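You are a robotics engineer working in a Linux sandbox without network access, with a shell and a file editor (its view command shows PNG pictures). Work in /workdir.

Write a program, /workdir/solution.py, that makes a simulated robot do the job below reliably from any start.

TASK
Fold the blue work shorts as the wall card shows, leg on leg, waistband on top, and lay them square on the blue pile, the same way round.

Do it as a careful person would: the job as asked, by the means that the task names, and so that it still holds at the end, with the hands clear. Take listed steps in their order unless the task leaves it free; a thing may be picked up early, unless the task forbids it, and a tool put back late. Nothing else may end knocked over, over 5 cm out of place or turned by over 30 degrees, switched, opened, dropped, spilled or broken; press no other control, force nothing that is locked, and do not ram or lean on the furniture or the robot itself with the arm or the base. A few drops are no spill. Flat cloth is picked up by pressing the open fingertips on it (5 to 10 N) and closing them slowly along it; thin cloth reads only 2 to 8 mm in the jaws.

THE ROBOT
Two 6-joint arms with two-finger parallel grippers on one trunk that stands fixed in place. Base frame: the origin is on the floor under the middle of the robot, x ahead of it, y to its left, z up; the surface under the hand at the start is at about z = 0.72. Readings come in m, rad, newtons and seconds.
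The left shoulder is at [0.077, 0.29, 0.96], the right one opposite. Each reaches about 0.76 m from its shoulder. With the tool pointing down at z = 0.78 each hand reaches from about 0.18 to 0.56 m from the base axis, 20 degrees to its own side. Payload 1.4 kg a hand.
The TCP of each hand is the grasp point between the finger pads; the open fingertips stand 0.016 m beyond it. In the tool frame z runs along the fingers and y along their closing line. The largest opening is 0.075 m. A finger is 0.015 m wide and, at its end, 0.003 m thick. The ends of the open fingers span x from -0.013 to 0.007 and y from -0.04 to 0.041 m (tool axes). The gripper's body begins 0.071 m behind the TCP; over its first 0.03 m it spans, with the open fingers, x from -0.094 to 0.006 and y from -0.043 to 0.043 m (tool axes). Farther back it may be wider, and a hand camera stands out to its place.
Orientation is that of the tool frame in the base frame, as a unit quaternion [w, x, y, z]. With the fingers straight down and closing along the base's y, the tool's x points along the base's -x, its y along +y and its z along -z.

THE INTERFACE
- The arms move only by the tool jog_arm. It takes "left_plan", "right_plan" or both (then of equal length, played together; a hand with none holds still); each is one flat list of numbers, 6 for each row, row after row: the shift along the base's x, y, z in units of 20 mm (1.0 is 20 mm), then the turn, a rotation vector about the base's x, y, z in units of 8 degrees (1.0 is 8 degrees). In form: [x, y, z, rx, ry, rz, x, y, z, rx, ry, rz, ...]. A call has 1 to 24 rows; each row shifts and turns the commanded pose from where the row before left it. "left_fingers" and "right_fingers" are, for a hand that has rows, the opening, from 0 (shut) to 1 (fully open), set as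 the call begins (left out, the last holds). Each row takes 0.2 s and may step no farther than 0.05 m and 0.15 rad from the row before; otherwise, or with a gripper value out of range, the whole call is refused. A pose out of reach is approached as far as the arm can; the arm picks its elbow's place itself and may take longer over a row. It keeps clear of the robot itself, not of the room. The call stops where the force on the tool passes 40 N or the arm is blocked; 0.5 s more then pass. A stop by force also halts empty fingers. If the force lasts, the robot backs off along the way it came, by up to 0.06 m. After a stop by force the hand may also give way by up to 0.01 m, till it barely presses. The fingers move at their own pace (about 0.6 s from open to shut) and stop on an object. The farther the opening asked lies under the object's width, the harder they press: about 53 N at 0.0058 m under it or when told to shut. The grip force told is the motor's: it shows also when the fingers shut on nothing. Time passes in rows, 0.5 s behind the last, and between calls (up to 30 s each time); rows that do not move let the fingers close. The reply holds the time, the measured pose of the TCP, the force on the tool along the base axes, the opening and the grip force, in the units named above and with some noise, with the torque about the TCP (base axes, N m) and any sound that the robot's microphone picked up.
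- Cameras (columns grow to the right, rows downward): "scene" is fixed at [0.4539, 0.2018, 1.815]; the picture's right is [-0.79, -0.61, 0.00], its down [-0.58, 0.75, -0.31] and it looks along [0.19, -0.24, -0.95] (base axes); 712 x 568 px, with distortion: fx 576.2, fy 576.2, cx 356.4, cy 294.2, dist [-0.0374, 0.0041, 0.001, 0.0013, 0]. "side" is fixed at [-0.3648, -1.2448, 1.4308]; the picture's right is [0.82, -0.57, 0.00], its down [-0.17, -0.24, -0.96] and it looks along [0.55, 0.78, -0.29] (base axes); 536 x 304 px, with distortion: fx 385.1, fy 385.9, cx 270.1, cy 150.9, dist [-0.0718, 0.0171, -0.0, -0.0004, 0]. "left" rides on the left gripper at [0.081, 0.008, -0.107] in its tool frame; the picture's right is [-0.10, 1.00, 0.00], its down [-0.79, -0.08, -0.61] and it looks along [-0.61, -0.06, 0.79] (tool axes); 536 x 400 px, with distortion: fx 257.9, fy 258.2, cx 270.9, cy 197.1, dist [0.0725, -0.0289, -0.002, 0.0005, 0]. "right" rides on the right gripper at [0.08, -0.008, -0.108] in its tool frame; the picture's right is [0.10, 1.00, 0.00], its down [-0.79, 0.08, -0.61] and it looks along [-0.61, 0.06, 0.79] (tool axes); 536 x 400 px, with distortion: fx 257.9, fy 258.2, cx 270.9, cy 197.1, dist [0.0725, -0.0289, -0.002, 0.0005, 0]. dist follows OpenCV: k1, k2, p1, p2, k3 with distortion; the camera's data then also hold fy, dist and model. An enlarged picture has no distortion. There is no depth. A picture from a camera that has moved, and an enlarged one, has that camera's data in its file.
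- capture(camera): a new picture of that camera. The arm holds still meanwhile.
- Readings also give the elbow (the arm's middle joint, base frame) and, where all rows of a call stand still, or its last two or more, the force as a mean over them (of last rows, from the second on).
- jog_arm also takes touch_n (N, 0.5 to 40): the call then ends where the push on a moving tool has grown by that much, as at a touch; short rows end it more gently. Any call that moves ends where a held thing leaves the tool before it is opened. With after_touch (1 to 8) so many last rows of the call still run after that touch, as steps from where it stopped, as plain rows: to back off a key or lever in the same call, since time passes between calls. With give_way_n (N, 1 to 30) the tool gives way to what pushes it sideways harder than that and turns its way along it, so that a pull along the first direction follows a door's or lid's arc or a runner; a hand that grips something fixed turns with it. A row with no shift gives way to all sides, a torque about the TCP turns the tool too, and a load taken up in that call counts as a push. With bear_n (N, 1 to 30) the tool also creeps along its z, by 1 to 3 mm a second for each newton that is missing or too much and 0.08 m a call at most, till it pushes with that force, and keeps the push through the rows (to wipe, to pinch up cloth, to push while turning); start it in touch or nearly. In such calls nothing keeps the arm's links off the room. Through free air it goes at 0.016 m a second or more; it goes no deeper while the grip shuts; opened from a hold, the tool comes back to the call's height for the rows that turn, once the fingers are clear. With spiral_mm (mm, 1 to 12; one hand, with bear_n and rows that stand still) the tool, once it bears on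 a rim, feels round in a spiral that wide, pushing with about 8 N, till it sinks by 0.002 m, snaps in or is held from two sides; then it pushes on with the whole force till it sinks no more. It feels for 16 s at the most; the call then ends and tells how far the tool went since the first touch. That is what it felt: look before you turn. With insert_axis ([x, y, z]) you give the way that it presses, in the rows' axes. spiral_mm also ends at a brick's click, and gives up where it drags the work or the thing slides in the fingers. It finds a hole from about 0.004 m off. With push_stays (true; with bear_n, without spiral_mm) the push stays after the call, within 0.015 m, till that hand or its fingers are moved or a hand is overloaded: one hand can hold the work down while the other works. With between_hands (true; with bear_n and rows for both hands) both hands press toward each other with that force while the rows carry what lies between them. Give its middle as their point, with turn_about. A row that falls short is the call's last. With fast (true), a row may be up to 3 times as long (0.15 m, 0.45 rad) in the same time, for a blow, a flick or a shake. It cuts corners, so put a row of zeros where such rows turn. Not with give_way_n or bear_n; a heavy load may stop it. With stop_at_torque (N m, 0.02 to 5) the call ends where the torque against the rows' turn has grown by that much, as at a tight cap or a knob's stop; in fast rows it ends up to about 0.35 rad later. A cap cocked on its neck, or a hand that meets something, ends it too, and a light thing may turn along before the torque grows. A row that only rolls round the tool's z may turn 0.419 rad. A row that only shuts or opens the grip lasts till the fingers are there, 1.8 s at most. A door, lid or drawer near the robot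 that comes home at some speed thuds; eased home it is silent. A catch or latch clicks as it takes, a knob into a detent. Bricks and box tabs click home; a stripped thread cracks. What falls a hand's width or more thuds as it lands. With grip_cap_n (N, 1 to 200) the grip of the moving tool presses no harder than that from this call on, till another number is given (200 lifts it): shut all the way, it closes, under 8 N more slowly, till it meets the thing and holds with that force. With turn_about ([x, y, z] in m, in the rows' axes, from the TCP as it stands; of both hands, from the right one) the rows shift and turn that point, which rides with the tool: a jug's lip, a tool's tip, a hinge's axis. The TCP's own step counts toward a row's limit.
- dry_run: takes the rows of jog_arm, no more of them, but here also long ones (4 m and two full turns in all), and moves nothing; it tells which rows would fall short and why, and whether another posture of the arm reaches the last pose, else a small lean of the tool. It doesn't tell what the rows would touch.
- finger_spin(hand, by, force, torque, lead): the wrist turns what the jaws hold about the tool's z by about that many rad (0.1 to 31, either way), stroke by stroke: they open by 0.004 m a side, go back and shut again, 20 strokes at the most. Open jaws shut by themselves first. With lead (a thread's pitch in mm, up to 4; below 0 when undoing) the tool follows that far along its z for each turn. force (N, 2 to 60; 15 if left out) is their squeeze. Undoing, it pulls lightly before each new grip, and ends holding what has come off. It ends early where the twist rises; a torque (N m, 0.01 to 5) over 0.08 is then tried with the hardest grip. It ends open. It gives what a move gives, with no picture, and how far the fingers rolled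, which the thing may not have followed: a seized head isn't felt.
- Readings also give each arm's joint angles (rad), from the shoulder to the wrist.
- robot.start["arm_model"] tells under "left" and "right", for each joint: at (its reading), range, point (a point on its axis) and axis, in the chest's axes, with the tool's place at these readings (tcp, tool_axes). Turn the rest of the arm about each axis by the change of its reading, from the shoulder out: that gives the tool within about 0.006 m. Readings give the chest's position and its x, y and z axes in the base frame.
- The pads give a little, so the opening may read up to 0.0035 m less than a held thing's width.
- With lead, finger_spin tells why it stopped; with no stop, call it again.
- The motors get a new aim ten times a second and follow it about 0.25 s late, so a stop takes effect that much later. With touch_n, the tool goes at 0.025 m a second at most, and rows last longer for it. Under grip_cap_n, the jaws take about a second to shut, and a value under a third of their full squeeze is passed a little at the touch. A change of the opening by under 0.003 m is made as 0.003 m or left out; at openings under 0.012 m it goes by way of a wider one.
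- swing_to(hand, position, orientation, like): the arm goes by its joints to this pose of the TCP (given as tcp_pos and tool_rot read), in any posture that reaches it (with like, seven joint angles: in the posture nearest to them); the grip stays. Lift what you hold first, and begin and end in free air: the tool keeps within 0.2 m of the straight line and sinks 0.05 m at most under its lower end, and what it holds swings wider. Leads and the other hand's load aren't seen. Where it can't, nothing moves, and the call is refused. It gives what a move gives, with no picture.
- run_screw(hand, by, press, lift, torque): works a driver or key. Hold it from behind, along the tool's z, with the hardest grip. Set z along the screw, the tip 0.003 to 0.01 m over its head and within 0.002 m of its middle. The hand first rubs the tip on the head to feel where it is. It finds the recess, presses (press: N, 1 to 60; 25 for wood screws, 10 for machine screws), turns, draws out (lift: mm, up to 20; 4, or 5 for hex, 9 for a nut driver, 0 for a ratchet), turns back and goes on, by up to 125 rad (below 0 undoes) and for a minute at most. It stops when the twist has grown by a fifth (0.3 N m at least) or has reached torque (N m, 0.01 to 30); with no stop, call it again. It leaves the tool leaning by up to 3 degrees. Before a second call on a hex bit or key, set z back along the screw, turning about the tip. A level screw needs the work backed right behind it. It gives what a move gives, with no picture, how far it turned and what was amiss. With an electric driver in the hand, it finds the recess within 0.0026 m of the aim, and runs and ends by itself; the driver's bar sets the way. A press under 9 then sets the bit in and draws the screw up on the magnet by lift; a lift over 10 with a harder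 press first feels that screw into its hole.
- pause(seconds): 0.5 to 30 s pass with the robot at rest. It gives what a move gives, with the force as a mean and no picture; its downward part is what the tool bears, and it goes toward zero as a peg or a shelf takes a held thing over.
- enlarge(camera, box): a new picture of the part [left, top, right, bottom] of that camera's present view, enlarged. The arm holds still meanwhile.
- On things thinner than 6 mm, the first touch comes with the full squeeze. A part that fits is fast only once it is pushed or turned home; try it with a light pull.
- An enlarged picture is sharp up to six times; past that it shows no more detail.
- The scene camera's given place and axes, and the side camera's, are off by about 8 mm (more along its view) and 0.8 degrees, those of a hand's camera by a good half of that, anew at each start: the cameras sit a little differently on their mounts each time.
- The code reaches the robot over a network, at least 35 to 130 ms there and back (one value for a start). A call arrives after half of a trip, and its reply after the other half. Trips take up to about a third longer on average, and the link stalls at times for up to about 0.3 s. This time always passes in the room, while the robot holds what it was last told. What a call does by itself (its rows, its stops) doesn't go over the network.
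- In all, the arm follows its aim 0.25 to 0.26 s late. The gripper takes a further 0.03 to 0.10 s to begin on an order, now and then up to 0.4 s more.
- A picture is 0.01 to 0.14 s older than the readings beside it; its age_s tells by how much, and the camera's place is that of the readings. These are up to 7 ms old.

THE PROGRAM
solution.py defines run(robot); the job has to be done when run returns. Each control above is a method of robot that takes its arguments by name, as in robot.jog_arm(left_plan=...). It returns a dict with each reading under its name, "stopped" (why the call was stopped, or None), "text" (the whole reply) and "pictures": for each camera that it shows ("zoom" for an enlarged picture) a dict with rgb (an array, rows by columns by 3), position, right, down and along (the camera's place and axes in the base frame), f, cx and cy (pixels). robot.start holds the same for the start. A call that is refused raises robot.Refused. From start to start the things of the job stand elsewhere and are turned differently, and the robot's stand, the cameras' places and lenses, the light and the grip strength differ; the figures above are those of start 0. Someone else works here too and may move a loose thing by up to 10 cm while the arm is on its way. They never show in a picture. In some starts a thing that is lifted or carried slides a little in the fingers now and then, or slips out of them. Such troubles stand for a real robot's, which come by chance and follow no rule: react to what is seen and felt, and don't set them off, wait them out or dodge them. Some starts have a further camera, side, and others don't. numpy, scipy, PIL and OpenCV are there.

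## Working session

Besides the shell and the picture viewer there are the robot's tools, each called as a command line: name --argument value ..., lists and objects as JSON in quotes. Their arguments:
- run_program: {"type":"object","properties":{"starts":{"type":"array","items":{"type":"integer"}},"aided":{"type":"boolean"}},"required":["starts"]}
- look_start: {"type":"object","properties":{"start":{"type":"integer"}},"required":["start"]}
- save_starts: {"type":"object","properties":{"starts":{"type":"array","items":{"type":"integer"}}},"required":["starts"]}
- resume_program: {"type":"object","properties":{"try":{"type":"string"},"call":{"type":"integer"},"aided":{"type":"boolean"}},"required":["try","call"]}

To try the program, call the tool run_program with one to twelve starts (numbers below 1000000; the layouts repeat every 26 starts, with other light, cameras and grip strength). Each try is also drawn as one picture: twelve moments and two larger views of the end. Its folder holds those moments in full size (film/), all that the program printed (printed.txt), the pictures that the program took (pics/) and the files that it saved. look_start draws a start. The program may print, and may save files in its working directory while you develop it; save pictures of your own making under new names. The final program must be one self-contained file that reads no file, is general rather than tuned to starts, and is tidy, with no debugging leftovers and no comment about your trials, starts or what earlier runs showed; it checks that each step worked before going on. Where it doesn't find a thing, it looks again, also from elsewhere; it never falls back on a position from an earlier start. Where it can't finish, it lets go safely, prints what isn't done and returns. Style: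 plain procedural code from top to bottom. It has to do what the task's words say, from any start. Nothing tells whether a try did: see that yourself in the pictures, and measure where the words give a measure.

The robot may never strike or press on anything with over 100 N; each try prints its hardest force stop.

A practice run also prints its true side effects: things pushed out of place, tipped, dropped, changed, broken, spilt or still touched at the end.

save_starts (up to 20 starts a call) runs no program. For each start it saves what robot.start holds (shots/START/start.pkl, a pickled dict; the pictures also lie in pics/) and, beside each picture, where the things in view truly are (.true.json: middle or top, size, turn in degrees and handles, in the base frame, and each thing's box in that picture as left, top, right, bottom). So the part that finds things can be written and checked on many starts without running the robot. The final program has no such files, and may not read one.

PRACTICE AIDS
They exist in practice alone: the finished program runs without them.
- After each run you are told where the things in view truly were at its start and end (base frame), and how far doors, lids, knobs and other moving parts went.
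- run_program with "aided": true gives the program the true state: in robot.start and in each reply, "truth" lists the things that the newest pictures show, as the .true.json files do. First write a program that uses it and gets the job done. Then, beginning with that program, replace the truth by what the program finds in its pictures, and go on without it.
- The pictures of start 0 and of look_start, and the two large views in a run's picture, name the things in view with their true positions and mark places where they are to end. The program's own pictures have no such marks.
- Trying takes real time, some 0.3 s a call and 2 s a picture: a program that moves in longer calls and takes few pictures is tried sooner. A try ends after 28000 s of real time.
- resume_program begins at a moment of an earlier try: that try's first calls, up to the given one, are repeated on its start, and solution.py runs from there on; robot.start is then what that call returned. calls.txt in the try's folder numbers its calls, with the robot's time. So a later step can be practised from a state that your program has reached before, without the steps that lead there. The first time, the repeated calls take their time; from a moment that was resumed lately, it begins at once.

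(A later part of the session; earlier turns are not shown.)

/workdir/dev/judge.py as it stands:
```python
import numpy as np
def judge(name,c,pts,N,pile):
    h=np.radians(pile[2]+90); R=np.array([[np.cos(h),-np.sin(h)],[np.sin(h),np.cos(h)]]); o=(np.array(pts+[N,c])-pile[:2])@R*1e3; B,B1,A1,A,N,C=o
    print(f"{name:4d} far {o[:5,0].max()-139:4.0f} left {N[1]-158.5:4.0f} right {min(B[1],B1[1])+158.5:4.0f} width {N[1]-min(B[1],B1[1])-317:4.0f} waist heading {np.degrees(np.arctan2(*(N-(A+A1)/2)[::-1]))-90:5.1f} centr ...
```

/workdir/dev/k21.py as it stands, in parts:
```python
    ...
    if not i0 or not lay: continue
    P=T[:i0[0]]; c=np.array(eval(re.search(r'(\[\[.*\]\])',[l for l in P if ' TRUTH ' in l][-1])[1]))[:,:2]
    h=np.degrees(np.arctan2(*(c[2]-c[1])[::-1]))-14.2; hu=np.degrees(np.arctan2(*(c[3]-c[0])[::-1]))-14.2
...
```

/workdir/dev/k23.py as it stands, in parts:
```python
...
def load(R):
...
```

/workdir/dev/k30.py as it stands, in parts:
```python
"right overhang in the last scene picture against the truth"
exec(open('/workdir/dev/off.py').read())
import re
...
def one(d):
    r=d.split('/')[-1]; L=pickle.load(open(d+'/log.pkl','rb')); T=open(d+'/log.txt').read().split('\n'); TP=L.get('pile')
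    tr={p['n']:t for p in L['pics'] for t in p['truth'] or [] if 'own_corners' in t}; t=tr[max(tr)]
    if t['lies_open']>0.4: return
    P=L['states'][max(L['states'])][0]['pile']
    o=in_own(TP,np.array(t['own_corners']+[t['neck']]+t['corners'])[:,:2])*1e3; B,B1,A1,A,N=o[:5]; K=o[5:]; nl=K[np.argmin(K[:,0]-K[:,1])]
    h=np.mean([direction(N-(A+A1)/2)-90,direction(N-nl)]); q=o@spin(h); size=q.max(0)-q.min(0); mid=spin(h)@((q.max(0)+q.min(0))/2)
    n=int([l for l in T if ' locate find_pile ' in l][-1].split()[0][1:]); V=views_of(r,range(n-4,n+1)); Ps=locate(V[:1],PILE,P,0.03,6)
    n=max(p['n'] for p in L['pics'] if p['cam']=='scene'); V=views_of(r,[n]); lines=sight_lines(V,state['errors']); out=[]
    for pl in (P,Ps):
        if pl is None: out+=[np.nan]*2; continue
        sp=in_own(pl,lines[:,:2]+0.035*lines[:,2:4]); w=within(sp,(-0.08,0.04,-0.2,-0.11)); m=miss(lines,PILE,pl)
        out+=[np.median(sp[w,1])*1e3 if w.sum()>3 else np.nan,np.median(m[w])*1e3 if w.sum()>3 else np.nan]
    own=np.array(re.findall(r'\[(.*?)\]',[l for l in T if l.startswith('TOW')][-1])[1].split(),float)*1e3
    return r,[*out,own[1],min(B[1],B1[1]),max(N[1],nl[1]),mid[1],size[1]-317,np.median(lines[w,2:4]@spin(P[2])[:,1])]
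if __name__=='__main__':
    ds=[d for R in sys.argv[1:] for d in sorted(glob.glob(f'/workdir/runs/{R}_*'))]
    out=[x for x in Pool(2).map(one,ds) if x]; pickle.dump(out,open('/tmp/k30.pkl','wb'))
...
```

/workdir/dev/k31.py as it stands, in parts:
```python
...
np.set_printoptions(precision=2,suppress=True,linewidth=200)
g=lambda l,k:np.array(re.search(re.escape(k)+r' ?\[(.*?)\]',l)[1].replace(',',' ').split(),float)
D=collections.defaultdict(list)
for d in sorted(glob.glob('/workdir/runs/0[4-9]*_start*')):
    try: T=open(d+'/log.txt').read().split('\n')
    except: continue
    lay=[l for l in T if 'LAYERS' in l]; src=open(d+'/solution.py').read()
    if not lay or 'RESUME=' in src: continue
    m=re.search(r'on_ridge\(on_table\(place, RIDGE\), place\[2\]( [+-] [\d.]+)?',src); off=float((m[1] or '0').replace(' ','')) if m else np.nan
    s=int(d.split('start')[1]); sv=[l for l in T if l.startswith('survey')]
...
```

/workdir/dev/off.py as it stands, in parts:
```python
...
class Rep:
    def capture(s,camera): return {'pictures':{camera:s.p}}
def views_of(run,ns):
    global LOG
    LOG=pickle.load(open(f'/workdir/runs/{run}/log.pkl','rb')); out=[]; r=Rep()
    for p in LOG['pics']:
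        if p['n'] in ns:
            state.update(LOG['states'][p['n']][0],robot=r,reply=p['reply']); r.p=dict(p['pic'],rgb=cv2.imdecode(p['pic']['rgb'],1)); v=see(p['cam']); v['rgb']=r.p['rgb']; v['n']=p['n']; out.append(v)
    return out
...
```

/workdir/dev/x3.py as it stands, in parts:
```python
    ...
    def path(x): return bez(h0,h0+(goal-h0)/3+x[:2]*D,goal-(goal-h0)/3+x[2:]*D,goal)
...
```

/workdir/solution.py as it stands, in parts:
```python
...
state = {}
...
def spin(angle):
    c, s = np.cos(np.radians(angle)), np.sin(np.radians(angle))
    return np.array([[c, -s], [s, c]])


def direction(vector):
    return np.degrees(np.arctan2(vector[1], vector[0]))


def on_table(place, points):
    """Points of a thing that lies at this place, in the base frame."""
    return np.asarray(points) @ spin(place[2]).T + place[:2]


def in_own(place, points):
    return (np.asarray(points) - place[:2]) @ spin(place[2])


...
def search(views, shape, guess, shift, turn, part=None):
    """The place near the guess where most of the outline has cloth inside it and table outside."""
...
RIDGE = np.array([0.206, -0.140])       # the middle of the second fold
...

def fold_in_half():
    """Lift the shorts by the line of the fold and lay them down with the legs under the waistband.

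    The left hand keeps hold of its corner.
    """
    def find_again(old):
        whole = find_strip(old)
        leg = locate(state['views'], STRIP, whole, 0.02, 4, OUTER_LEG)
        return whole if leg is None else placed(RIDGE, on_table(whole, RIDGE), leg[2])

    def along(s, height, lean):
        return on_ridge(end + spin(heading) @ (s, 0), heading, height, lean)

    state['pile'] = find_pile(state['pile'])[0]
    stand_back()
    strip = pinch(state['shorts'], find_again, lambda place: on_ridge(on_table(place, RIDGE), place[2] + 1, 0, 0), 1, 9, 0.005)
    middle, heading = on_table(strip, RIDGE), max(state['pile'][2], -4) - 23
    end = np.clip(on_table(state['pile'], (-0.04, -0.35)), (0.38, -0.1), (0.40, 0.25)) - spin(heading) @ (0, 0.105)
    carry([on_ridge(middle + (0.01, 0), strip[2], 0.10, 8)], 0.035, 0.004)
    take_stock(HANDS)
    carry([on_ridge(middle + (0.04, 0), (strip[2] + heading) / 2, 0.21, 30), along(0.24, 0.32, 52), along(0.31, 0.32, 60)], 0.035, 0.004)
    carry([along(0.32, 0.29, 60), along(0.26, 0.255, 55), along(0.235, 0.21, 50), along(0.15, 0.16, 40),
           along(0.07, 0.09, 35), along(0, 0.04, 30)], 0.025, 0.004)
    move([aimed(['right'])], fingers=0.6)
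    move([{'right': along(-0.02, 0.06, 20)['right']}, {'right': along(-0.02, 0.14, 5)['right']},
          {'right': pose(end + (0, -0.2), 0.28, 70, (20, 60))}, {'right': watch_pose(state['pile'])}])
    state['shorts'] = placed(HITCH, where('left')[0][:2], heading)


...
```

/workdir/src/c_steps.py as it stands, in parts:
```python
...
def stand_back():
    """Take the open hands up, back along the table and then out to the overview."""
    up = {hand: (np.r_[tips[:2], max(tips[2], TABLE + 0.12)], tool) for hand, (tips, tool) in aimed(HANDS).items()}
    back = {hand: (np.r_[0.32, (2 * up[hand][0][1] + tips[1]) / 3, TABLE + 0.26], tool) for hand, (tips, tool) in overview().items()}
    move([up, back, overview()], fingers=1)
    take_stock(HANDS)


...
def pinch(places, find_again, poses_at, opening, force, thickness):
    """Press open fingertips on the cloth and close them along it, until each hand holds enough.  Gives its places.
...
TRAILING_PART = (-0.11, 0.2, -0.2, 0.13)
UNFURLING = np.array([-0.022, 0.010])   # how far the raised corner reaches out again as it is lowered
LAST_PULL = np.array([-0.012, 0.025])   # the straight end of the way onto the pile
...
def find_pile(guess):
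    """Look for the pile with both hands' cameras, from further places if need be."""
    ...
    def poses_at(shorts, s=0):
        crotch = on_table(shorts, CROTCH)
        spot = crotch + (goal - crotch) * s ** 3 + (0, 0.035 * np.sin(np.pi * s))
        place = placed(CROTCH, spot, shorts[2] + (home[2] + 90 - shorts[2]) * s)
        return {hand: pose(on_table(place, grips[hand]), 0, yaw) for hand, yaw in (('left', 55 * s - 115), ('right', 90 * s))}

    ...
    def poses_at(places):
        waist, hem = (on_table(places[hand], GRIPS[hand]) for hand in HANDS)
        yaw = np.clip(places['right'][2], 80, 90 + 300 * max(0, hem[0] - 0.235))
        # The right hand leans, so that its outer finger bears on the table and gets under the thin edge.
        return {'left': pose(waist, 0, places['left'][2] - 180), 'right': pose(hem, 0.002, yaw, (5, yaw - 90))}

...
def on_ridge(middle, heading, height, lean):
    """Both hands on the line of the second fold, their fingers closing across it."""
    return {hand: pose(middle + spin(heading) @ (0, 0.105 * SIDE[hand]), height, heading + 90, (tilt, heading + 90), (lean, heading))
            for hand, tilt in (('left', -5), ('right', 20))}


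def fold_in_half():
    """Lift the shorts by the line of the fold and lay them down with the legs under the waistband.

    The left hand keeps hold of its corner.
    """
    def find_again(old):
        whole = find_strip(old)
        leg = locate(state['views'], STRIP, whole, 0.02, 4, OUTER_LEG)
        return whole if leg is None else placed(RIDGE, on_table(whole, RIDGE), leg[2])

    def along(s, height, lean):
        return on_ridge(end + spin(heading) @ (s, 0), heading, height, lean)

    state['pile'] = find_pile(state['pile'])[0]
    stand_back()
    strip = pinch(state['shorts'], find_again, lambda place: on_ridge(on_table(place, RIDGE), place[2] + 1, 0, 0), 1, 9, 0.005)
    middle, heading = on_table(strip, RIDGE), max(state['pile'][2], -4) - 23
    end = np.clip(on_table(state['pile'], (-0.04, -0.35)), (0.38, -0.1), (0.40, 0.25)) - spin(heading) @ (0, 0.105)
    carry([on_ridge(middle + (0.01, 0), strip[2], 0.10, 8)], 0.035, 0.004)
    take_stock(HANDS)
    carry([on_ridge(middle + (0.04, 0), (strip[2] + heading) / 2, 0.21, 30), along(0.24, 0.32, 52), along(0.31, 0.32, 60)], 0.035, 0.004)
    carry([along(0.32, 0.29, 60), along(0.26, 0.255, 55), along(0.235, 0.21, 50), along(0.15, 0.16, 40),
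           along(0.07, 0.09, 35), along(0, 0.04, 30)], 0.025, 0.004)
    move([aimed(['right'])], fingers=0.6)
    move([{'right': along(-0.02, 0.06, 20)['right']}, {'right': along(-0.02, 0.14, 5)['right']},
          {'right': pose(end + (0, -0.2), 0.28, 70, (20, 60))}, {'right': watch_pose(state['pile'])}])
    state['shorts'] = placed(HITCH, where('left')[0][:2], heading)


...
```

```bash
cd /workdir && cmp solution.py /tmp/final_3.py && cat > /tmp/j78.py <<'E'
import sys; sys.path.insert(0,'/workdir/dev')
from judge import judge
judge(416,[0.387,0.546],[[0.461,0.382],[0.491,0.39],[0.543,0.489],[0.541,0.505]],[0.525,0.686],(0.408,0.53,-83))
judge(417,[0.456,0.524],[[0.528,0.357],[0.548,0.364],[0.612,0.466],[0.607,0.472]],[0.602,0.66],(0.486,0.506,-86))
judge(418,[0.397,0.462],[[0.464,0.292],[0.489,0.297],[0.548,0.402],[0.546,0.41]],[0.544,0.594],(0.419,0.443,-89))
judge(419,[0.48,0.57],[[0.513,0.393],[0.538,0.386],[0.625,0.487],[0.626,0.503]],[0.641,0.683],(0.489,0.534,-99))
judge(420,[0.446,0.645],[[0.509,0.472],[0.536,0.487],[0.599,0.581],[0.592,0.595]],[0.599,0.775],(0.471,0.628,-86))
judge(421,[0.465,0.594],[[0.509,0.409],[0.525,0.418],[0.619,0.528],[0.609,0.532]],[0.625,0.72],(0.485,0.569,-93))
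judge(422,[0.391,0.541],[[0.469,0.373],[0.497,0.393],[0.553,0.52],[0.552,0.508]],[0.516,0.695],(0.418,0.518,-80))
judge(423,[0.412,0.587],[[0.452,0.405],[0.464,0.411],[0.561,0.51],[0.553,0.512]],[0.58,0.697],(0.422,0.562,-96))
judge(424,[0.402,0.521],[[0.475,0.354],[0.495,0.363],[0.551,0.458],[0.558,0.477]],[0.545,0.655],(0.419,0.497,-86))
judge(425,[0.38,0.615],[[0.47,0.456],[0.486,0.468],[0.528,0.57],[0.533,0.555]],[0.519,0.748],(0.388,0.592,-88))
judge(426,[0.325,0.552],[[0.385,0.388],[0.413,0.383],[0.478,0.488],[0.472,0.497]],[0.479,0.68],(0.345,0.532,-87))
judge(427,[0.368,0.577],[[0.434,0.409],[0.474,0.417],[0.522,0.52],[0.516,0.54]],[0.509,0.714],(0.394,0.564,-82))
E
python /tmp/j78.py; ls runs/078_start416 runs/078_start416/film; cat > dev/ends.py <<'E'
"last scene and left pictures of unaided runs"
import sys,glob,cv2,numpy as np
ims=[]
for d in sorted(glob.glob(f'/workdir/runs/{sys.argv[1]}_*')):
    im=cv2.imread(sorted(glob.glob(d+'/pics/*_left.png'))[-1]); im=cv2.convertScaleAbs(im,alpha=200/np.percentile(im,92))
    im=cv2.resize(im,(440,328),interpolation=cv2.INTER_AREA); cv2.putText(im,d.split('start')[1],(3,18),0,0.6,(0,0,255),2); ims.append(im)
ims+=[ims[0]*0]*(-len(ims)%4)
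cv2.imwrite('/workdir/out/a.png',np.vstack([np.hstack(ims[k:k+4]) for k in range(0,len(ims),4)]))
E
python dev/ends.py 078
```

```text
 416 far   -4 left  -18 right    5 width  -23 waist heading  -1.9 centre [-19.  18.] B-B' [-31.  -4.] A-A' [-0. 16.]
 417 far  -13 left  -13 right    7 width  -20 waist heading  -1.8 centre [-29.  20.] B-B' [-20.  -6.] A-A' [-5.  6.]
 418 far  -11 left  -10 right    7 width  -16 waist heading  -0.1 centre [-22.  19.] B-B' [-25.  -5.] A-A' [-2.  8.]
 419 far    3 left   12 right   20 width   -8 waist heading   4.3 centre [-15.  34.] B-B' [-26.   3.] A-A' [-2. 16.]
 420 far   -1 left  -21 right    0 width  -21 waist heading  -5.1 centre [-24.  19.] B-B' [-28. -13.] A-A' [-6. 14.]
 421 far   -3 left   -0 right   -0 width   -0 waist heading  -0.3 centre [-21.  24.] B-B' [-16. -10.] A-A' [-10.   3.]
 422 far   -6 left   -1 right    7 width   -8 waist heading   1.4 centre [-23.  27.] B-B' [-31. -15.] A-A' [ -3. -12.]
 423 far    5 left   -8 right    5 width  -13 waist heading  -1.0 centre [-13.  24.] B-B' [-11.  -7.] A-A' [-8.  1.]
 424 far   -2 left  -10 right   12 width  -22 waist heading  -1.1 centre [-15.  25.] B-B' [-21.  -8.] A-A' [ 8. 18.]
 425 far    5 left   -7 right   20 width  -27 waist heading   1.5 centre [-7. 23.] B-B' [-16. -11.] A-A' [  4. -15.]
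 426 far    3 left  -18 right    6 width  -24 waist heading  -4.2 centre [-19.  21.] B-B' [-28.   6.] A-A' [-6.  9.]
 427 far   -4 left  -26 right   -1 width  -25 waist heading  -4.9 centre [-24.  16.] B-B' [-41.  -2.] A-A' [-3. 21.]
runs/078_start416:
calls.txt
film
film.png
pics
printed.txt
solution.py

runs/078_start416/film:
00_0s.png
01_21s.png
02_50s.png
03_63s.png
04_80s.png
05_100s.png
06_124s.png
07_142s.png
08_167s.png
09_189s.png
10_197s.png
11_224s.png
```

View /workdir/out/a.png

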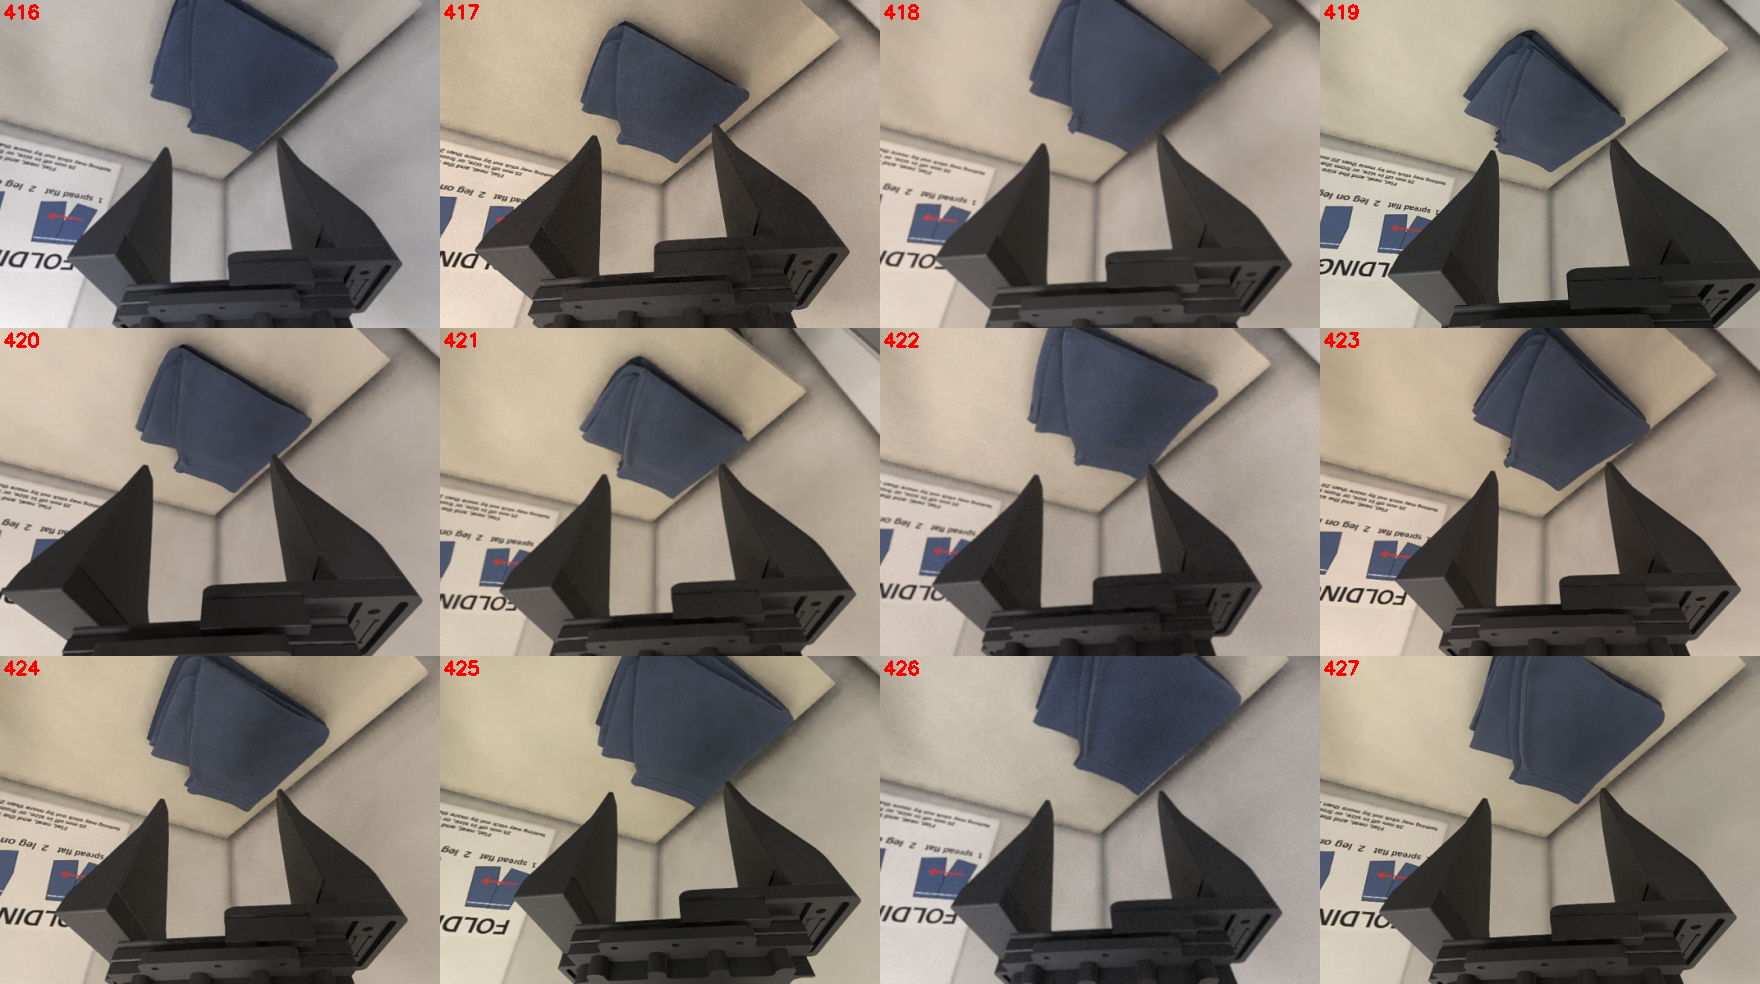

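```bash
cd /workdir && cat > dev/k32.py <<'E'
"final width (neck measure and whole box, pile frame) against what is known before the pinch"
exec(open('/workdir/dev/off.py').read())
import re,itertools
g=lambda l,k:np.array(re.search(re.escape(k)+r' ?\[(.*?)\]',l)[1].replace(',',' ').split(),float)
def cs(l): return np.array(eval(re.search(r'(\[\[.*\]\])',l)[1]))
rows=[];tags=[]
names='off homex homey pilex piley pileh strip lay turn xL yL travel_y Av Au Bv Bu'.split()
for R in sys.argv[1:]:
  for d in sorted(glob.glob(f'/workdir/runs/{R}_*')):
    try: L=pickle.load(open(d+'/log.pkl','rb'))
    except Exception: continue
    T=open(d+'/log.txt').read().split('\n'); TP=L.get('pile'); src=open(d+'/solution.py').read()
    tr={p['n']:t for p in L['pics'] for t in p['truth'] or [] if 'own_corners' in t}
    if not tr or TP is None: continue
    t=tr[max(tr)]
    if t['lies_open']>0.4: continue
    m=re.search(r'on_ridge\(on_table\(place, RIDGE\), place\[2\]( [+-] [\d.]+)?',src); off=float((m[1] or '0').replace(' ',''))
    o=in_own(TP,np.array(t['own_corners']+[t['neck']]+t['corners'])[:,:2])*1e3; B,B1,A1,A,N=o[:5]
    w1=N[1]-min(B[1],B1[1])-317; w2=o[:,1].max()-o[:,1].min()-317
    i0=[i for i,l in enumerate(T) if ' fold_in_half ' in l]; P=T[:i0[0]]; c=cs([l for l in P if ' TRUTH ' in l][-1])[:,:2]
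    h=direction(c[2]-c[1])-14.2; pin=[l for l in P if re.match(r'#\d+ pinch .* l p=',l)][-1]
    e=[l for l in T if ' fold_in_half ' in l][4:6]; lh=direction(g(e[0],'p=')-g(e[1],'p='))-90
    home,pile=[np.array(x.split(),float) for x in re.findall(r'\[(.*?)\]',[l for l in T if l.startswith('survey')][0])]
    rows.append([off,*home[:2]*1e3,*pile[:2]*1e3,pile[2],h,lh,lh-h,*g(pin,'p=')[:2]*1e3,(g(e[0],'p=')-g(pin,'p='))[1]*1e3,*((c[3]-c[2])@spin(h))[::-1]*1e3,*((c[0]-c[1])@spin(h))[::-1]*1e3,w1,w2]); tags.append(d.split('/')[-1])
r=np.array(rows)
for off in np.unique(r[:,0]):
    k=r[:,0]==off; print(off,k.sum(),'neck',r[k,-2].mean().round(1),r[k,-2].std().round(1),'box',r[k,-1].mean().round(1),r[k,-1].std().round(1),np.sort(r[k,-1]).round().astype(int))
print('box-neck by neck',[(lo,np.round((r[:,-1]-r[:,-2])[(r[:,-2]>=lo)&(r[:,-2]<lo+10)].mean(),1)) for lo in (-35,-25,-15,-5,5)])
X=r[:,:-2]; y=r[:,-1]
print({n:round(np.corrcoef(X[:,k],y)[0,1],2) for k,n in enumerate(names)},y.std())
for m in (1,2,3):
  res=[]
  for c in itertools.combinations(range(1,len(names)),m):
    c=(0,)+c; A=np.c_[X[:,c]-X[:,c].mean(0),np.ones(len(y))]; b=np.linalg.lstsq(A,y,rcond=None)[0]; H=np.diag(A@np.linalg.pinv(A)); res.append((np.sqrt((((y-A@b)/(1-H))**2).mean()),[names[k] for k in c],b))
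  print(); [print(round(a,1),n,b) for a,n,b in sorted(res,key=lambda t:t[0])[:4]]
E
python dev/k32.py 057 062 063 069 072 075 076 077
```

```text
0.0 7 neck 3.8 15.2 box 7.1 13.6 [-12 -10   1   9  17  19  25]
0.3 11 neck 1.3 17.6 box 3.9 16.0 [-13 -10  -8  -7  -4   1   4   5   5  31  39]
0.6 39 neck -9.0 10.9 box -1.6 10.4 [-18 -17 -16 -14 -13 -11 -10 -10  -9  -9  -8  -8  -8  -8  -7  -7  -5  -5  -5  -4  -2  -2  -1  -1   0   1   2   3   5   5   6   6   6   8  10  12  20  25  26]
1.0 18 neck -10.0 9.6 box -4.0 12.1 [-38 -21 -13 -11 -11 -10  -9  -7  -3   0   2   2   3   5   7  10  11  11]
box-neck by neck [(-35, np.float64(8.7)), (-25, np.float64(10.7)), (-15, np.float64(5.7)), (-5, np.float64(4.7)), (5, np.float64(3.5))]
{'off': np.float64(-0.26), 'homex': np.float64(0.35), 'homey': np.float64(0.04), 'pilex': np.float64(0.29), 'piley': np.float64(0.05), 'pileh': np.float64(-0.31), 'strip': np.float64(0.05), 'lay': np.float64(-0.09), 'turn': np.float64(-0.1), 'xL': np.float64(0.15), 'yL': np.float64(-0.08), 'travel_y': np.float64(0.05), 'Av': np.float64(-0.2), 'Au': np.float64(-0.18), 'Bv': np.float64(-0.21), 'Bu': np.float64(-0.1)} 12.54513784437687

11.9 ['off', 'homex'] [-10.51    0.114  -0.57 ]
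12.0 ['off', 'pileh'] [-10.867  -0.654  -0.57 ]
12.1 ['off', 'pilex'] [-10.301   0.072  -0.57 ]
12.4 ['off', 'Av'] [-10.976  -0.284  -0.57 ]

11.1 ['off', 'turn', 'xL'] [-5.18  -0.658  0.452 -0.57 ]
11.2 ['off', 'lay', 'xL'] [-5.273 -0.644  0.447 -0.57 ]
11.4 ['off', 'homex', 'Bv'] [-9.115  0.141 -0.497 -0.57 ]
11.7 ['off', 'lay', 'yL'] [-13.257  -0.448  -0.58   -0.57 ]

11.0 ['off', 'turn', 'xL', 'yL'] [-6.583 -0.758  0.384 -0.301 -0.57 ]
11.0 ['off', 'lay', 'xL', 'yL'] [-6.821 -0.776  0.376 -0.356 -0.57 ]
11.0 ['off', 'lay', 'xL', 'Bv'] [-4.798 -0.641  0.439 -0.294 -0.57 ]
11.0 ['off', 'turn', 'xL', 'Bv'] [-4.916 -0.64   0.436 -0.234 -0.57 ]
```

```bash
cd /workdir && tail -3 runs/078_start425/calls.txt | cut -c1-160; cat > dev/measure.py <<'E'
def run(robot):
    for camera in ('left', 'scene'):
        for thing in robot.capture(camera=camera).get('truth') or []:
            if 'own_corners' in thing:
                print({key: value for key, value in thing.items() if key != 'box'})
                return
E
cp dev/measure.py solution.py
```

```text
171 227.8 s jog_arm
172 227.9 s capture
173 228.0 s capture
```

resume_program --try "078_start425" --call 173 --aided true

```text
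start 425: the program ran to its end; ended at 228 s after 1 calls; force stops 0; side effects: none; picture: runs/079_start425/film.png
truly, at the start (base frame, m): blue work shorts middle [0.496, 0.024, 0.723], its own corners (two of the hem, then the upper outer ends) [[0.252, 0.336, 0.726], [0.264, -0.298, 0.726], [0.741, -0.17, 0.727], [0.733, 0.223, 0.731]], the middle of its top edge [0.738, 0.028, 0.722], 100% lying open
truly, at the end (base frame, m): blue work shorts middle [0.38, 0.615, 0.761], its own corners (two of the hem, then the upper outer ends) [[0.47, 0.456, 0.758], [0.486, 0.468, 0.762], [0.528, 0.57, 0.754], [0.533, 0.555, 0.761]], the middle of its top edge [0.519, 0.748, 0.772], 31% lying open; folded blue work shorts middle [0.388, 0.592, 0.744], turned -88.0 degrees; folded blue work shorts middle [0.369, 0.589, 0.728], turned -91.0 degrees; door lever middle [-0.011, 0.816, 1.021], turned to -0.0 degrees (shut 0.0, open 40.0)
truly, parts that move: door lever turns from 0 (shut) to 40 (open) degrees: -0 at the start, -0 to -0 on the way, -0 at the end
{'name': 'blue work shorts', 'centre': [0.38, 0.615, 0.761], 'corners': [[0.268, 0.464, 0.756], [0.486, 0.468, 0.762], [0.519, 0.753, 0.763], [0.258, 0.737, 0.771]], 'top_z': 0.78, 'own_corners': [[0.47, 0.456, 0.758], [0.486, 0.468, 0.762], [0.528, 0.57, 0.754], [0.533, 0.555, 0.761]], 'lies_open': 0.31, 'neck': [0.519, 0.748, 0.772]}
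```

resume_program --try "078_start427" --call 173 --aided true

```text
start 427: the program ran to its end; ended at 225 s after 1 calls; force stops 0; side effects: none; picture: runs/080_start427/film.png
truly, at the start (base frame, m): blue work shorts middle [0.421, 0.045, 0.723], its own corners (two of the hem, then the upper outer ends) [[0.183, 0.362, 0.726], [0.183, -0.272, 0.726], [0.663, -0.153, 0.727], [0.662, 0.24, 0.731]], the middle of its top edge [0.663, 0.045, 0.722], 100% lying open; folded blue work shorts middle [0.394, 0.563, 0.744], turned -82.0 degrees
truly, at the end (base frame, m): blue work shorts middle [0.368, 0.577, 0.761], its own corners (two of the hem, then the upper outer ends) [[0.434, 0.409, 0.752], [0.474, 0.417, 0.762], [0.522, 0.52, 0.759], [0.516, 0.54, 0.77]], the middle of its top edge [0.509, 0.714, 0.757], 31% lying open; folded blue work shorts middle [0.394, 0.564, 0.744], turned -82.0 degrees; folded blue work shorts middle [0.376, 0.564, 0.728], turned -84.0 degrees
truly, parts that move: door lever turns from 0 (shut) to 40 (open) degrees: -0 at the start, -0 to -0 on the way, -0 at the end
{'name': 'blue work shorts', 'centre': [0.368, 0.577, 0.761], 'corners': [[0.261, 0.432, 0.755], [0.474, 0.417, 0.762], [0.507, 0.719, 0.765], [0.245, 0.699, 0.765]], 'top_z': 0.785, 'own_corners': [[0.434, 0.409, 0.752], [0.474, 0.417, 0.762], [0.522, 0.52, 0.759], [0.516, 0.54, 0.77]], 'lies_open': 0.31, 'neck': [0.509, 0.714, 0.757]}
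```

```bash
cd /workdir && cp /tmp/final_3.py solution.py
```

```text
(no output)
```

```bash
cd /workdir && python - <<'E'
import numpy as np
def box(n,pts,pile):
    h=np.radians(pile[2]+90); R=np.array([[np.cos(h),-np.sin(h)],[np.sin(h),np.cos(h)]]); o=(np.array(pts)-pile[:2])@R*1e3
    print(n,'edges',(np.r_[o.min(0),o.max(0)]-[-139,-158.5,139,158.5]).round(),'size',(np.ptp(o,axis=0)-(278,317)).round())
box(425,[[0.268,0.464],[0.486,0.468],[0.519,0.753],[0.258,0.737],[0.47,0.456],[0.528,0.57],[0.533,0.555],[0.519,0.748]],(0.388,0.592,-88))
box(427,[[0.261,0.432],[0.474,0.417],[0.507,0.719],[0.245,0.699],[0.434,0.409],[0.522,0.52],[0.516,0.54],[0.509,0.714]],(0.394,0.564,-82))
E
python - <<'E'
p='/workdir/src/c_steps.py'; s=open(p).read()
old=s[s.index("    def along(s, height, lean):"):s.index("    end = np.clip(on_table(state['pile'], (-0.04, -0.35))")]
new='''    def poses_at(strip):
        # The hanging flaps lag in the turn to come, so the line of the fold is set a little against it.
        return on_ridge(on_table(strip, RIDGE), strip[2] + 0.2 + 0.06 * (strip[2] - heading), 0, 0)

    def along(s, height, lean):
        return on_ridge(end + spin(heading) @ (s, 0), heading, height, lean)

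    state['pile'] = find_pile(state['pile'])[0]
    heading = max(state['pile'][2], -4) - 23
    stand_back()
    strip = pinch(state['shorts'], find_again, poses_at, 1, 9, 0.005)
    middle = on_table(strip, RIDGE)
'''
s=s.replace(old,new).replace('UNFURLING = np.array([-0.022, 0.010])','UNFURLING = np.array([-0.020, 0.010])')
open(p,'w').write(s)
E
python dev/mk.py final; diff /tmp/final_3.py solution.py; cp solution.py /tmp/final_4.py
```

```text
425 edges [14. 20.  5. -2.] size [-10. -22.]
427 edges [-11.  -1.  -4.  -4.] size [ 7. -4.]
593c593
< UNFURLING = np.array([-0.022, 0.010])   # how far the raised corner reaches out again as it is lowered
---
> UNFURLING = np.array([-0.020, 0.010])   # how far the raised corner reaches out again as it is lowered
781a782,785
>     def poses_at(strip):
>         # The hanging flaps lag in the turn to come, so the line of the fold is set a little against it.
>         return on_ridge(on_table(strip, RIDGE), strip[2] + 0.2 + 0.06 * (strip[2] - heading), 0, 0)
> 
785a790
>     heading = max(state['pile'][2], -4) - 23
787,788c792,793
<     strip = pinch(state['shorts'], find_again, lambda place: on_ridge(on_table(place, RIDGE), place[2] + 1, 0, 0), 1, 9, 0.005)
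<     middle, heading = on_table(strip, RIDGE), max(state['pile'][2], -4) - 23
---
>     strip = pinch(state['shorts'], find_again, poses_at, 1, 9, 0.005)
>     middle = on_table(strip, RIDGE)
```

run_program --starts '[428,429,430,431,432,433,434,435,436,437,438,439]'

```text
start 428: the program ran to its end; ended at 222 s after 173 calls; force stops 0; side effects: none; picture: runs/081_start428/film.png
truly, at the start (base frame, m): blue work shorts middle [0.421, -0.055, 0.723], its own corners (two of the hem, then the upper outer ends) [[0.183, 0.262, 0.726], [0.183, -0.372, 0.726], [0.662, -0.254, 0.727], [0.662, 0.139, 0.731]], the middle of its top edge [0.663, -0.055, 0.722], 100% lying open; parts bin middle [0.57, -0.62, 1.093], turned -90.0 degrees; 22 mm equal elbow middle [0.525, -0.655, 1.048], turned -12.0 degrees; folded blue work shorts middle [0.412, 0.443, 0.744], turned -100.0 degrees
truly, at the end (base frame, m): blue work shorts middle [0.405, 0.468, 0.761], its own corners (two of the hem, then the upper outer ends) [[0.439, 0.29, 0.753], [0.449, 0.284, 0.756], [0.55, 0.38, 0.759], [0.549, 0.397, 0.773]], the middle of its top edge [0.578, 0.572, 0.757], 31% lying open; folded blue work shorts middle [0.412, 0.443, 0.744], turned -100.0 degrees; folded blue work shorts middle [0.397, 0.454, 0.728], turned -103.0 degrees
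truly, parts that move: door lever turns from 0 (shut) to 40 (open) degrees: -0 at the start, -0 to -0 on the way, -0 at the end
The shorts lie folded on the pile.

start 429: the program ran to its end; ended at 229 s after 172 calls; force stops 0; side effects: none; picture: runs/081_start429/film.png
truly, at the start (base frame, m): blue work shorts middle [0.462, -0.086, 0.723], its own corners (two of the hem, then the upper outer ends) [[0.215, 0.224, 0.726], [0.234, -0.41, 0.726], [0.709, -0.277, 0.727], [0.697, 0.115, 0.731]], the middle of its top edge [0.704, -0.079, 0.722], 100% lying open
truly, at the end (base frame, m): blue work shorts middle [0.312, 0.498, 0.761], its own corners (two of the hem, then the upper outer ends) [[0.377, 0.333, 0.754], [0.402, 0.326, 0.75], [0.462, 0.432, 0.757], [0.463, 0.45, 0.771]], the middle of its top edge [0.456, 0.629, 0.757], 31% lying open; folded blue work shorts middle [0.329, 0.48, 0.744], turned -86.0 degrees; folded blue work shorts middle [0.311, 0.478, 0.728], turned -89.0 degrees
truly, parts that move: door lever turns from 0 (shut) to 40 (open) degrees: -0 at the start, -0 to -0 on the way, -0 at the end
The shorts lie folded on the pile.

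start 430: the program ran to its end; ended at 249 s after 182 calls; force stops 0; side effects: none; picture: runs/081_start430/film.png
truly, at the start (base frame, m): blue work shorts middle [0.455, -0.021, 0.723], its own corners (two of the hem, then the upper outer ends) [[0.215, 0.294, 0.726], [0.22, -0.34, 0.726], [0.698, -0.217, 0.727], [0.694, 0.175, 0.731]], the middle of its top edge [0.697, -0.019, 0.722], 100% lying open
truly, at the end (base frame, m): blue work shorts middle [0.346, 0.521, 0.761], its own corners (two of the hem, then the upper outer ends) [[0.397, 0.345, 0.753], [0.417, 0.346, 0.762], [0.505, 0.457, 0.758], [0.494, 0.466, 0.77]], the middle of its top edge [0.504, 0.65, 0.761], 32% lying open; folded blue work shorts middle [0.362, 0.5, 0.744], turned -90.0 degrees; folded blue work shorts middle [0.342, 0.498, 0.728], turned -93.0 degrees
truly, parts that move: door lever turns from 0 (shut) to 40 (open) degrees: -0 at the start, -0 to -0 on the way, -0 at the end
The shorts lie folded on the pile.

start 431: the program ran to its end; ended at 224 s after 173 calls; force stops 0; side effects: none; picture: runs/081_start431/film.png
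truly, at the start (base frame, m): blue work shorts middle [0.507, -0.14, 0.723], its own corners (two of the hem, then the upper outer ends) [[0.258, 0.169, 0.726], [0.28, -0.465, 0.726], [0.755, -0.33, 0.727], [0.741, 0.063, 0.731]], the middle of its top edge [0.749, -0.132, 0.722], 100% lying open
truly, at the end (base frame, m): blue work shorts middle [0.377, 0.438, 0.761], its own corners (two of the hem, then the upper outer ends) [[0.447, 0.269, 0.754], [0.466, 0.271, 0.759], [0.525, 0.378, 0.756], [0.53, 0.389, 0.77]], the middle of its top edge [0.52, 0.574, 0.761], 31% lying open; folded blue work shorts middle [0.392, 0.414, 0.744], turned -89.0 degrees; folded blue work shorts middle [0.372, 0.411, 0.728], turned -92.0 degrees; door lever middle [-0.011, 0.666, 1.021], turned to -0.0 degrees (shut 0.0, open 40.0)
truly, parts that move: door lever turns from 0 (shut) to 40 (open) degrees: -0 at the start, -0 to -0 on the way, -0 at the end
The shorts lie folded on the pile.

start 432: the program ran to its end; ended at 254 s after 194 calls; force stops 0; side effects: none; picture: runs/081_start432/film.png
truly, at the start (base frame, m): blue work shorts middle [0.455, 0.017, 0.723], its own corners (two of the hem, then the upper outer ends) [[0.207, 0.326, 0.727], [0.228, -0.308, 0.726], [0.703, -0.173, 0.727], [0.69, 0.219, 0.731]], the middle of its top edge [0.697, 0.025, 0.722], 100% lying open
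truly, at the end (base frame, m): blue work shorts middle [0.346, 0.57, 0.76], its own corners (two of the hem, then the upper outer ends) [[0.394, 0.379, 0.75], [0.43, 0.408, 0.758], [0.496, 0.517, 0.754], [0.494, 0.505, 0.765]], the middle of its top edge [0.498, 0.695, 0.774], 33% lying open; folded blue work shorts middle [0.36, 0.553, 0.744], turned -87.0 degrees; folded blue work shorts middle [0.341, 0.552, 0.728], turned -90.0 degrees
truly, parts that move: door lever turns from 0 (shut) to 40 (open) degrees: -0 at the start, -0 to -0 on the way, -0 at the end
The shorts lie folded on the pile.

start 433: the program ran to its end; ended at 215 s after 173 calls; force stops 0; side effects: none; picture: runs/081_start433/film.png
truly, at the start (base frame, m): blue work shorts middle [0.471, -0.055, 0.723], its own corners (two of the hem, then the upper outer ends) [[0.233, 0.262, 0.726], [0.233, -0.372, 0.726], [0.712, -0.254, 0.727], [0.712, 0.139, 0.731]], the middle of its top edge [0.713, -0.055, 0.722], 100% lying open; folded blue work shorts middle [0.441, 0.457, 0.744], turned -91.0 degrees; folded blue work shorts middle [0.421, 0.457, 0.728], turned -93.0 degrees
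truly, at the end (base frame, m): blue work shorts middle [0.432, 0.486, 0.761], its own corners (two of the hem, then the upper outer ends) [[0.47, 0.301, 0.762], [0.511, 0.317, 0.757], [0.589, 0.43, 0.754], [0.586, 0.435, 0.767]], the middle of its top edge [0.583, 0.622, 0.762], 32% lying open; folded blue work shorts middle [0.441, 0.458, 0.744], turned -90.0 degrees; folded blue work shorts middle [0.421, 0.457, 0.728], turned -93.0 degrees; door lever middle [-0.011, 0.716, 1.021], turned to -0.0 degrees (shut 0.0, open 40.0)
truly, parts that move: door lever turns from 0 (shut) to 40 (open) degrees: -0 at the start, -0 to -0 on the way, -0 at the end
The shorts lie folded on the pile.

start 434: the program ran to its end; ended at 219 s after 173 calls; force stops 0; side effects: none; picture: runs/081_start434/film.png
truly, at the start (base frame, m): blue work shorts middle [0.441, -0.081, 0.723], its own corners (two of the hem, then the upper outer ends) [[0.192, 0.227, 0.727], [0.214, -0.406, 0.727], [0.689, -0.271, 0.727], [0.675, 0.121, 0.731]], the middle of its top edge [0.683, -0.073, 0.722], 100% lying open; 22 mm equal elbow middle [0.504, -0.596, 1.048], turned -106.0 degrees; folded blue work shorts middle [0.366, 0.474, 0.744], turned -95.0 degrees
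truly, at the end (base frame, m): blue work shorts middle [0.355, 0.495, 0.761], its own corners (two of the hem, then the upper outer ends) [[0.378, 0.305, 0.756], [0.424, 0.316, 0.755], [0.498, 0.418, 0.756], [0.498, 0.425, 0.77]], the middle of its top edge [0.519, 0.611, 0.76], 32% lying open; folded blue work shorts middle [0.366, 0.474, 0.744], turned -95.0 degrees; folded blue work shorts middle [0.346, 0.48, 0.728], turned -97.0 degrees
truly, parts that move: door lever turns from 0 (shut) to 40 (open) degrees: -0 at the start, -0 to -0 on the way, -0 at the end
The shorts lie folded on the pile.

start 435: the program ran to its end; ended at 225 s after 173 calls; force stops 0; side effects: none; picture: runs/081_start435/film.png
truly, at the start (base frame, m): blue work shorts middle [0.434, 0.077, 0.723], its own corners (two of the hem, then the upper outer ends) [[0.202, 0.398, 0.726], [0.191, -0.236, 0.726], [0.672, -0.126, 0.727], [0.679, 0.267, 0.731]], the middle of its top edge [0.676, 0.073, 0.722], 100% lying open
truly, at the end (base frame, m): blue work shorts middle [0.394, 0.627, 0.761], its own corners (two of the hem, then the upper outer ends) [[0.467, 0.459, 0.758], [0.498, 0.463, 0.752], [0.55, 0.569, 0.757], [0.544, 0.586, 0.769]], the middle of its top edge [0.534, 0.764, 0.758], 31% lying open; folded blue work shorts middle [0.406, 0.598, 0.744], turned -85.0 degrees; folded blue work shorts middle [0.387, 0.597, 0.728], turned -87.0 degrees
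truly, parts that move: door lever turns from 0 (shut) to 40 (open) degrees: -0 at the start, -0 to -0 on the way, -0 at the end
The shorts lie folded on the pile.

start 436: the program ran to its end; ended at 228 s after 173 calls; force stops 0; side effects: none; picture: runs/081_start436/film.png
truly, at the start (base frame, m): blue work shorts middle [0.478, 0.015, 0.723], its own corners (two of the hem, then the upper outer ends) [[0.25, 0.34, 0.726], [0.23, -0.294, 0.726], [0.713, -0.191, 0.727], [0.725, 0.202, 0.731]], the middle of its top edge [0.72, 0.007, 0.722], 100% lying open
truly, at the end (base frame, m): blue work shorts middle [0.418, 0.588, 0.761], its own corners (two of the hem, then the upper outer ends) [[0.459, 0.403, 0.757], [0.502, 0.416, 0.756], [0.565, 0.517, 0.756], [0.565, 0.531, 0.77]], the middle of its top edge [0.57, 0.715, 0.758], 32% lying open; folded blue work shorts middle [0.434, 0.56, 0.744], turned -93.0 degrees; folded blue work shorts middle [0.414, 0.563, 0.728], turned -96.0 degrees; door lever middle [-0.011, 0.816, 1.021], turned to -0.0 degrees (shut 0.0, open 40.0)
truly, parts that move: door lever turns from 0 (shut) to 40 (open) degrees: -0 at the start, -0 to -0 on the way, -0 at the end
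The shorts lie folded on the pile.

start 437: the program ran to its end; ended at 227 s after 173 calls; force stops 0; side effects: none; picture: runs/081_start437/film.png
truly, at the start (base frame, m): blue work shorts middle [0.511, -0.121, 0.723], its own corners (two of the hem, then the upper outer ends) [[0.272, 0.195, 0.726], [0.275, -0.439, 0.726], [0.753, -0.318, 0.727], [0.751, 0.075, 0.731]], the middle of its top edge [0.753, -0.12, 0.722], 100% lying open; folded blue work shorts middle [0.399, 0.435, 0.744], turned -89.0 degrees
truly, at the end (base frame, m): blue work shorts middle [0.376, 0.456, 0.761], its own corners (two of the hem, then the upper outer ends) [[0.428, 0.28, 0.758], [0.467, 0.295, 0.759], [0.53, 0.385, 0.757], [0.524, 0.401, 0.769]], the middle of its top edge [0.53, 0.582, 0.76], 32% lying open; folded blue work shorts middle [0.399, 0.435, 0.744], turned -89.0 degrees; folded blue work shorts middle [0.379, 0.432, 0.728], turned -91.0 degrees; door lever middle [-0.011, 0.666, 1.021], turned to -0.0 degrees (shut 0.0, open 40.0)
truly, parts that move: door lever turns from 0 (shut) to 40 (open) degrees: -0 at the start, -0 to -0 on the way, -0 at the end
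The shorts lie folded on the pile.

start 438: the program ran to its end; ended at 226 s after 173 calls; force stops 0; side effects: none; picture: runs/081_start438/film.png
truly, at the start (base frame, m): blue work shorts middle [0.421, -0.055, 0.723], its own corners (two of the hem, then the upper outer ends) [[0.183, 0.262, 0.726], [0.183, -0.372, 0.726], [0.662, -0.254, 0.727], [0.662, 0.139, 0.731]], the middle of its top edge [0.663, -0.055, 0.722], 100% lying open; parts bin middle [0.57, -0.62, 1.093], turned -90.0 degrees
truly, at the end (base frame, m): blue work shorts middle [0.379, 0.496, 0.761], its own corners (two of the hem, then the upper outer ends) [[0.459, 0.322, 0.756], [0.493, 0.342, 0.753], [0.535, 0.46, 0.756], [0.534, 0.471, 0.771]], the middle of its top edge [0.502, 0.653, 0.761], 32% lying open; folded blue work shorts middle [0.394, 0.471, 0.744], turned -81.0 degrees; folded blue work shorts middle [0.376, 0.472, 0.728], turned -84.0 degrees
truly, parts that move: door lever turns from 0 (shut) to 40 (open) degrees: -0 at the start, -0 to -0 on the way, -0 at the end
The shorts lie folded on the pile.

start 439: the program ran to its end; ended at 244 s after 190 calls; force stops 0; side effects: none; picture: runs/081_start439/film.png
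truly, at the start (base frame, m): blue work shorts middle [0.418, 0.023, 0.723], its own corners (two of the hem, then the upper outer ends) [[0.174, 0.335, 0.726], [0.187, -0.299, 0.726], [0.664, -0.17, 0.726], [0.655, 0.223, 0.731]], the middle of its top edge [0.66, 0.028, 0.722], 100% lying open; folded blue work shorts middle [0.365, 0.561, 0.744], turned -99.0 degrees; 22 mm equal elbow middle [0.504, -0.496, 1.048], turned -106.0 degrees
truly, at the end (base frame, m): blue work shorts middle [0.47, 0.045, 0.726], its own corners (two of the hem, then the upper outer ends) [[0.231, -0.072, 0.743], [0.209, -0.071, 0.722], [0.689, -0.038, 0.723], [0.682, -0.053, 0.732]], the middle of its top edge [0.71, 0.134, 0.744], 48% lying open; 22 mm equal elbow middle [0.504, -0.496, 1.048], turned -106.0 degrees; 22 mm equal elbow middle [0.574, -0.491, 1.048], turned -161.0 degrees; 22 mm equal elbow middle [0.525, -0.555, 1.048], turned -12.0 degrees; parts bin middle [0.57, -0.52, 1.093], turned -90.0 degrees
Not done: folding in half, laying square on the pile; the shorts do not lie still.
```

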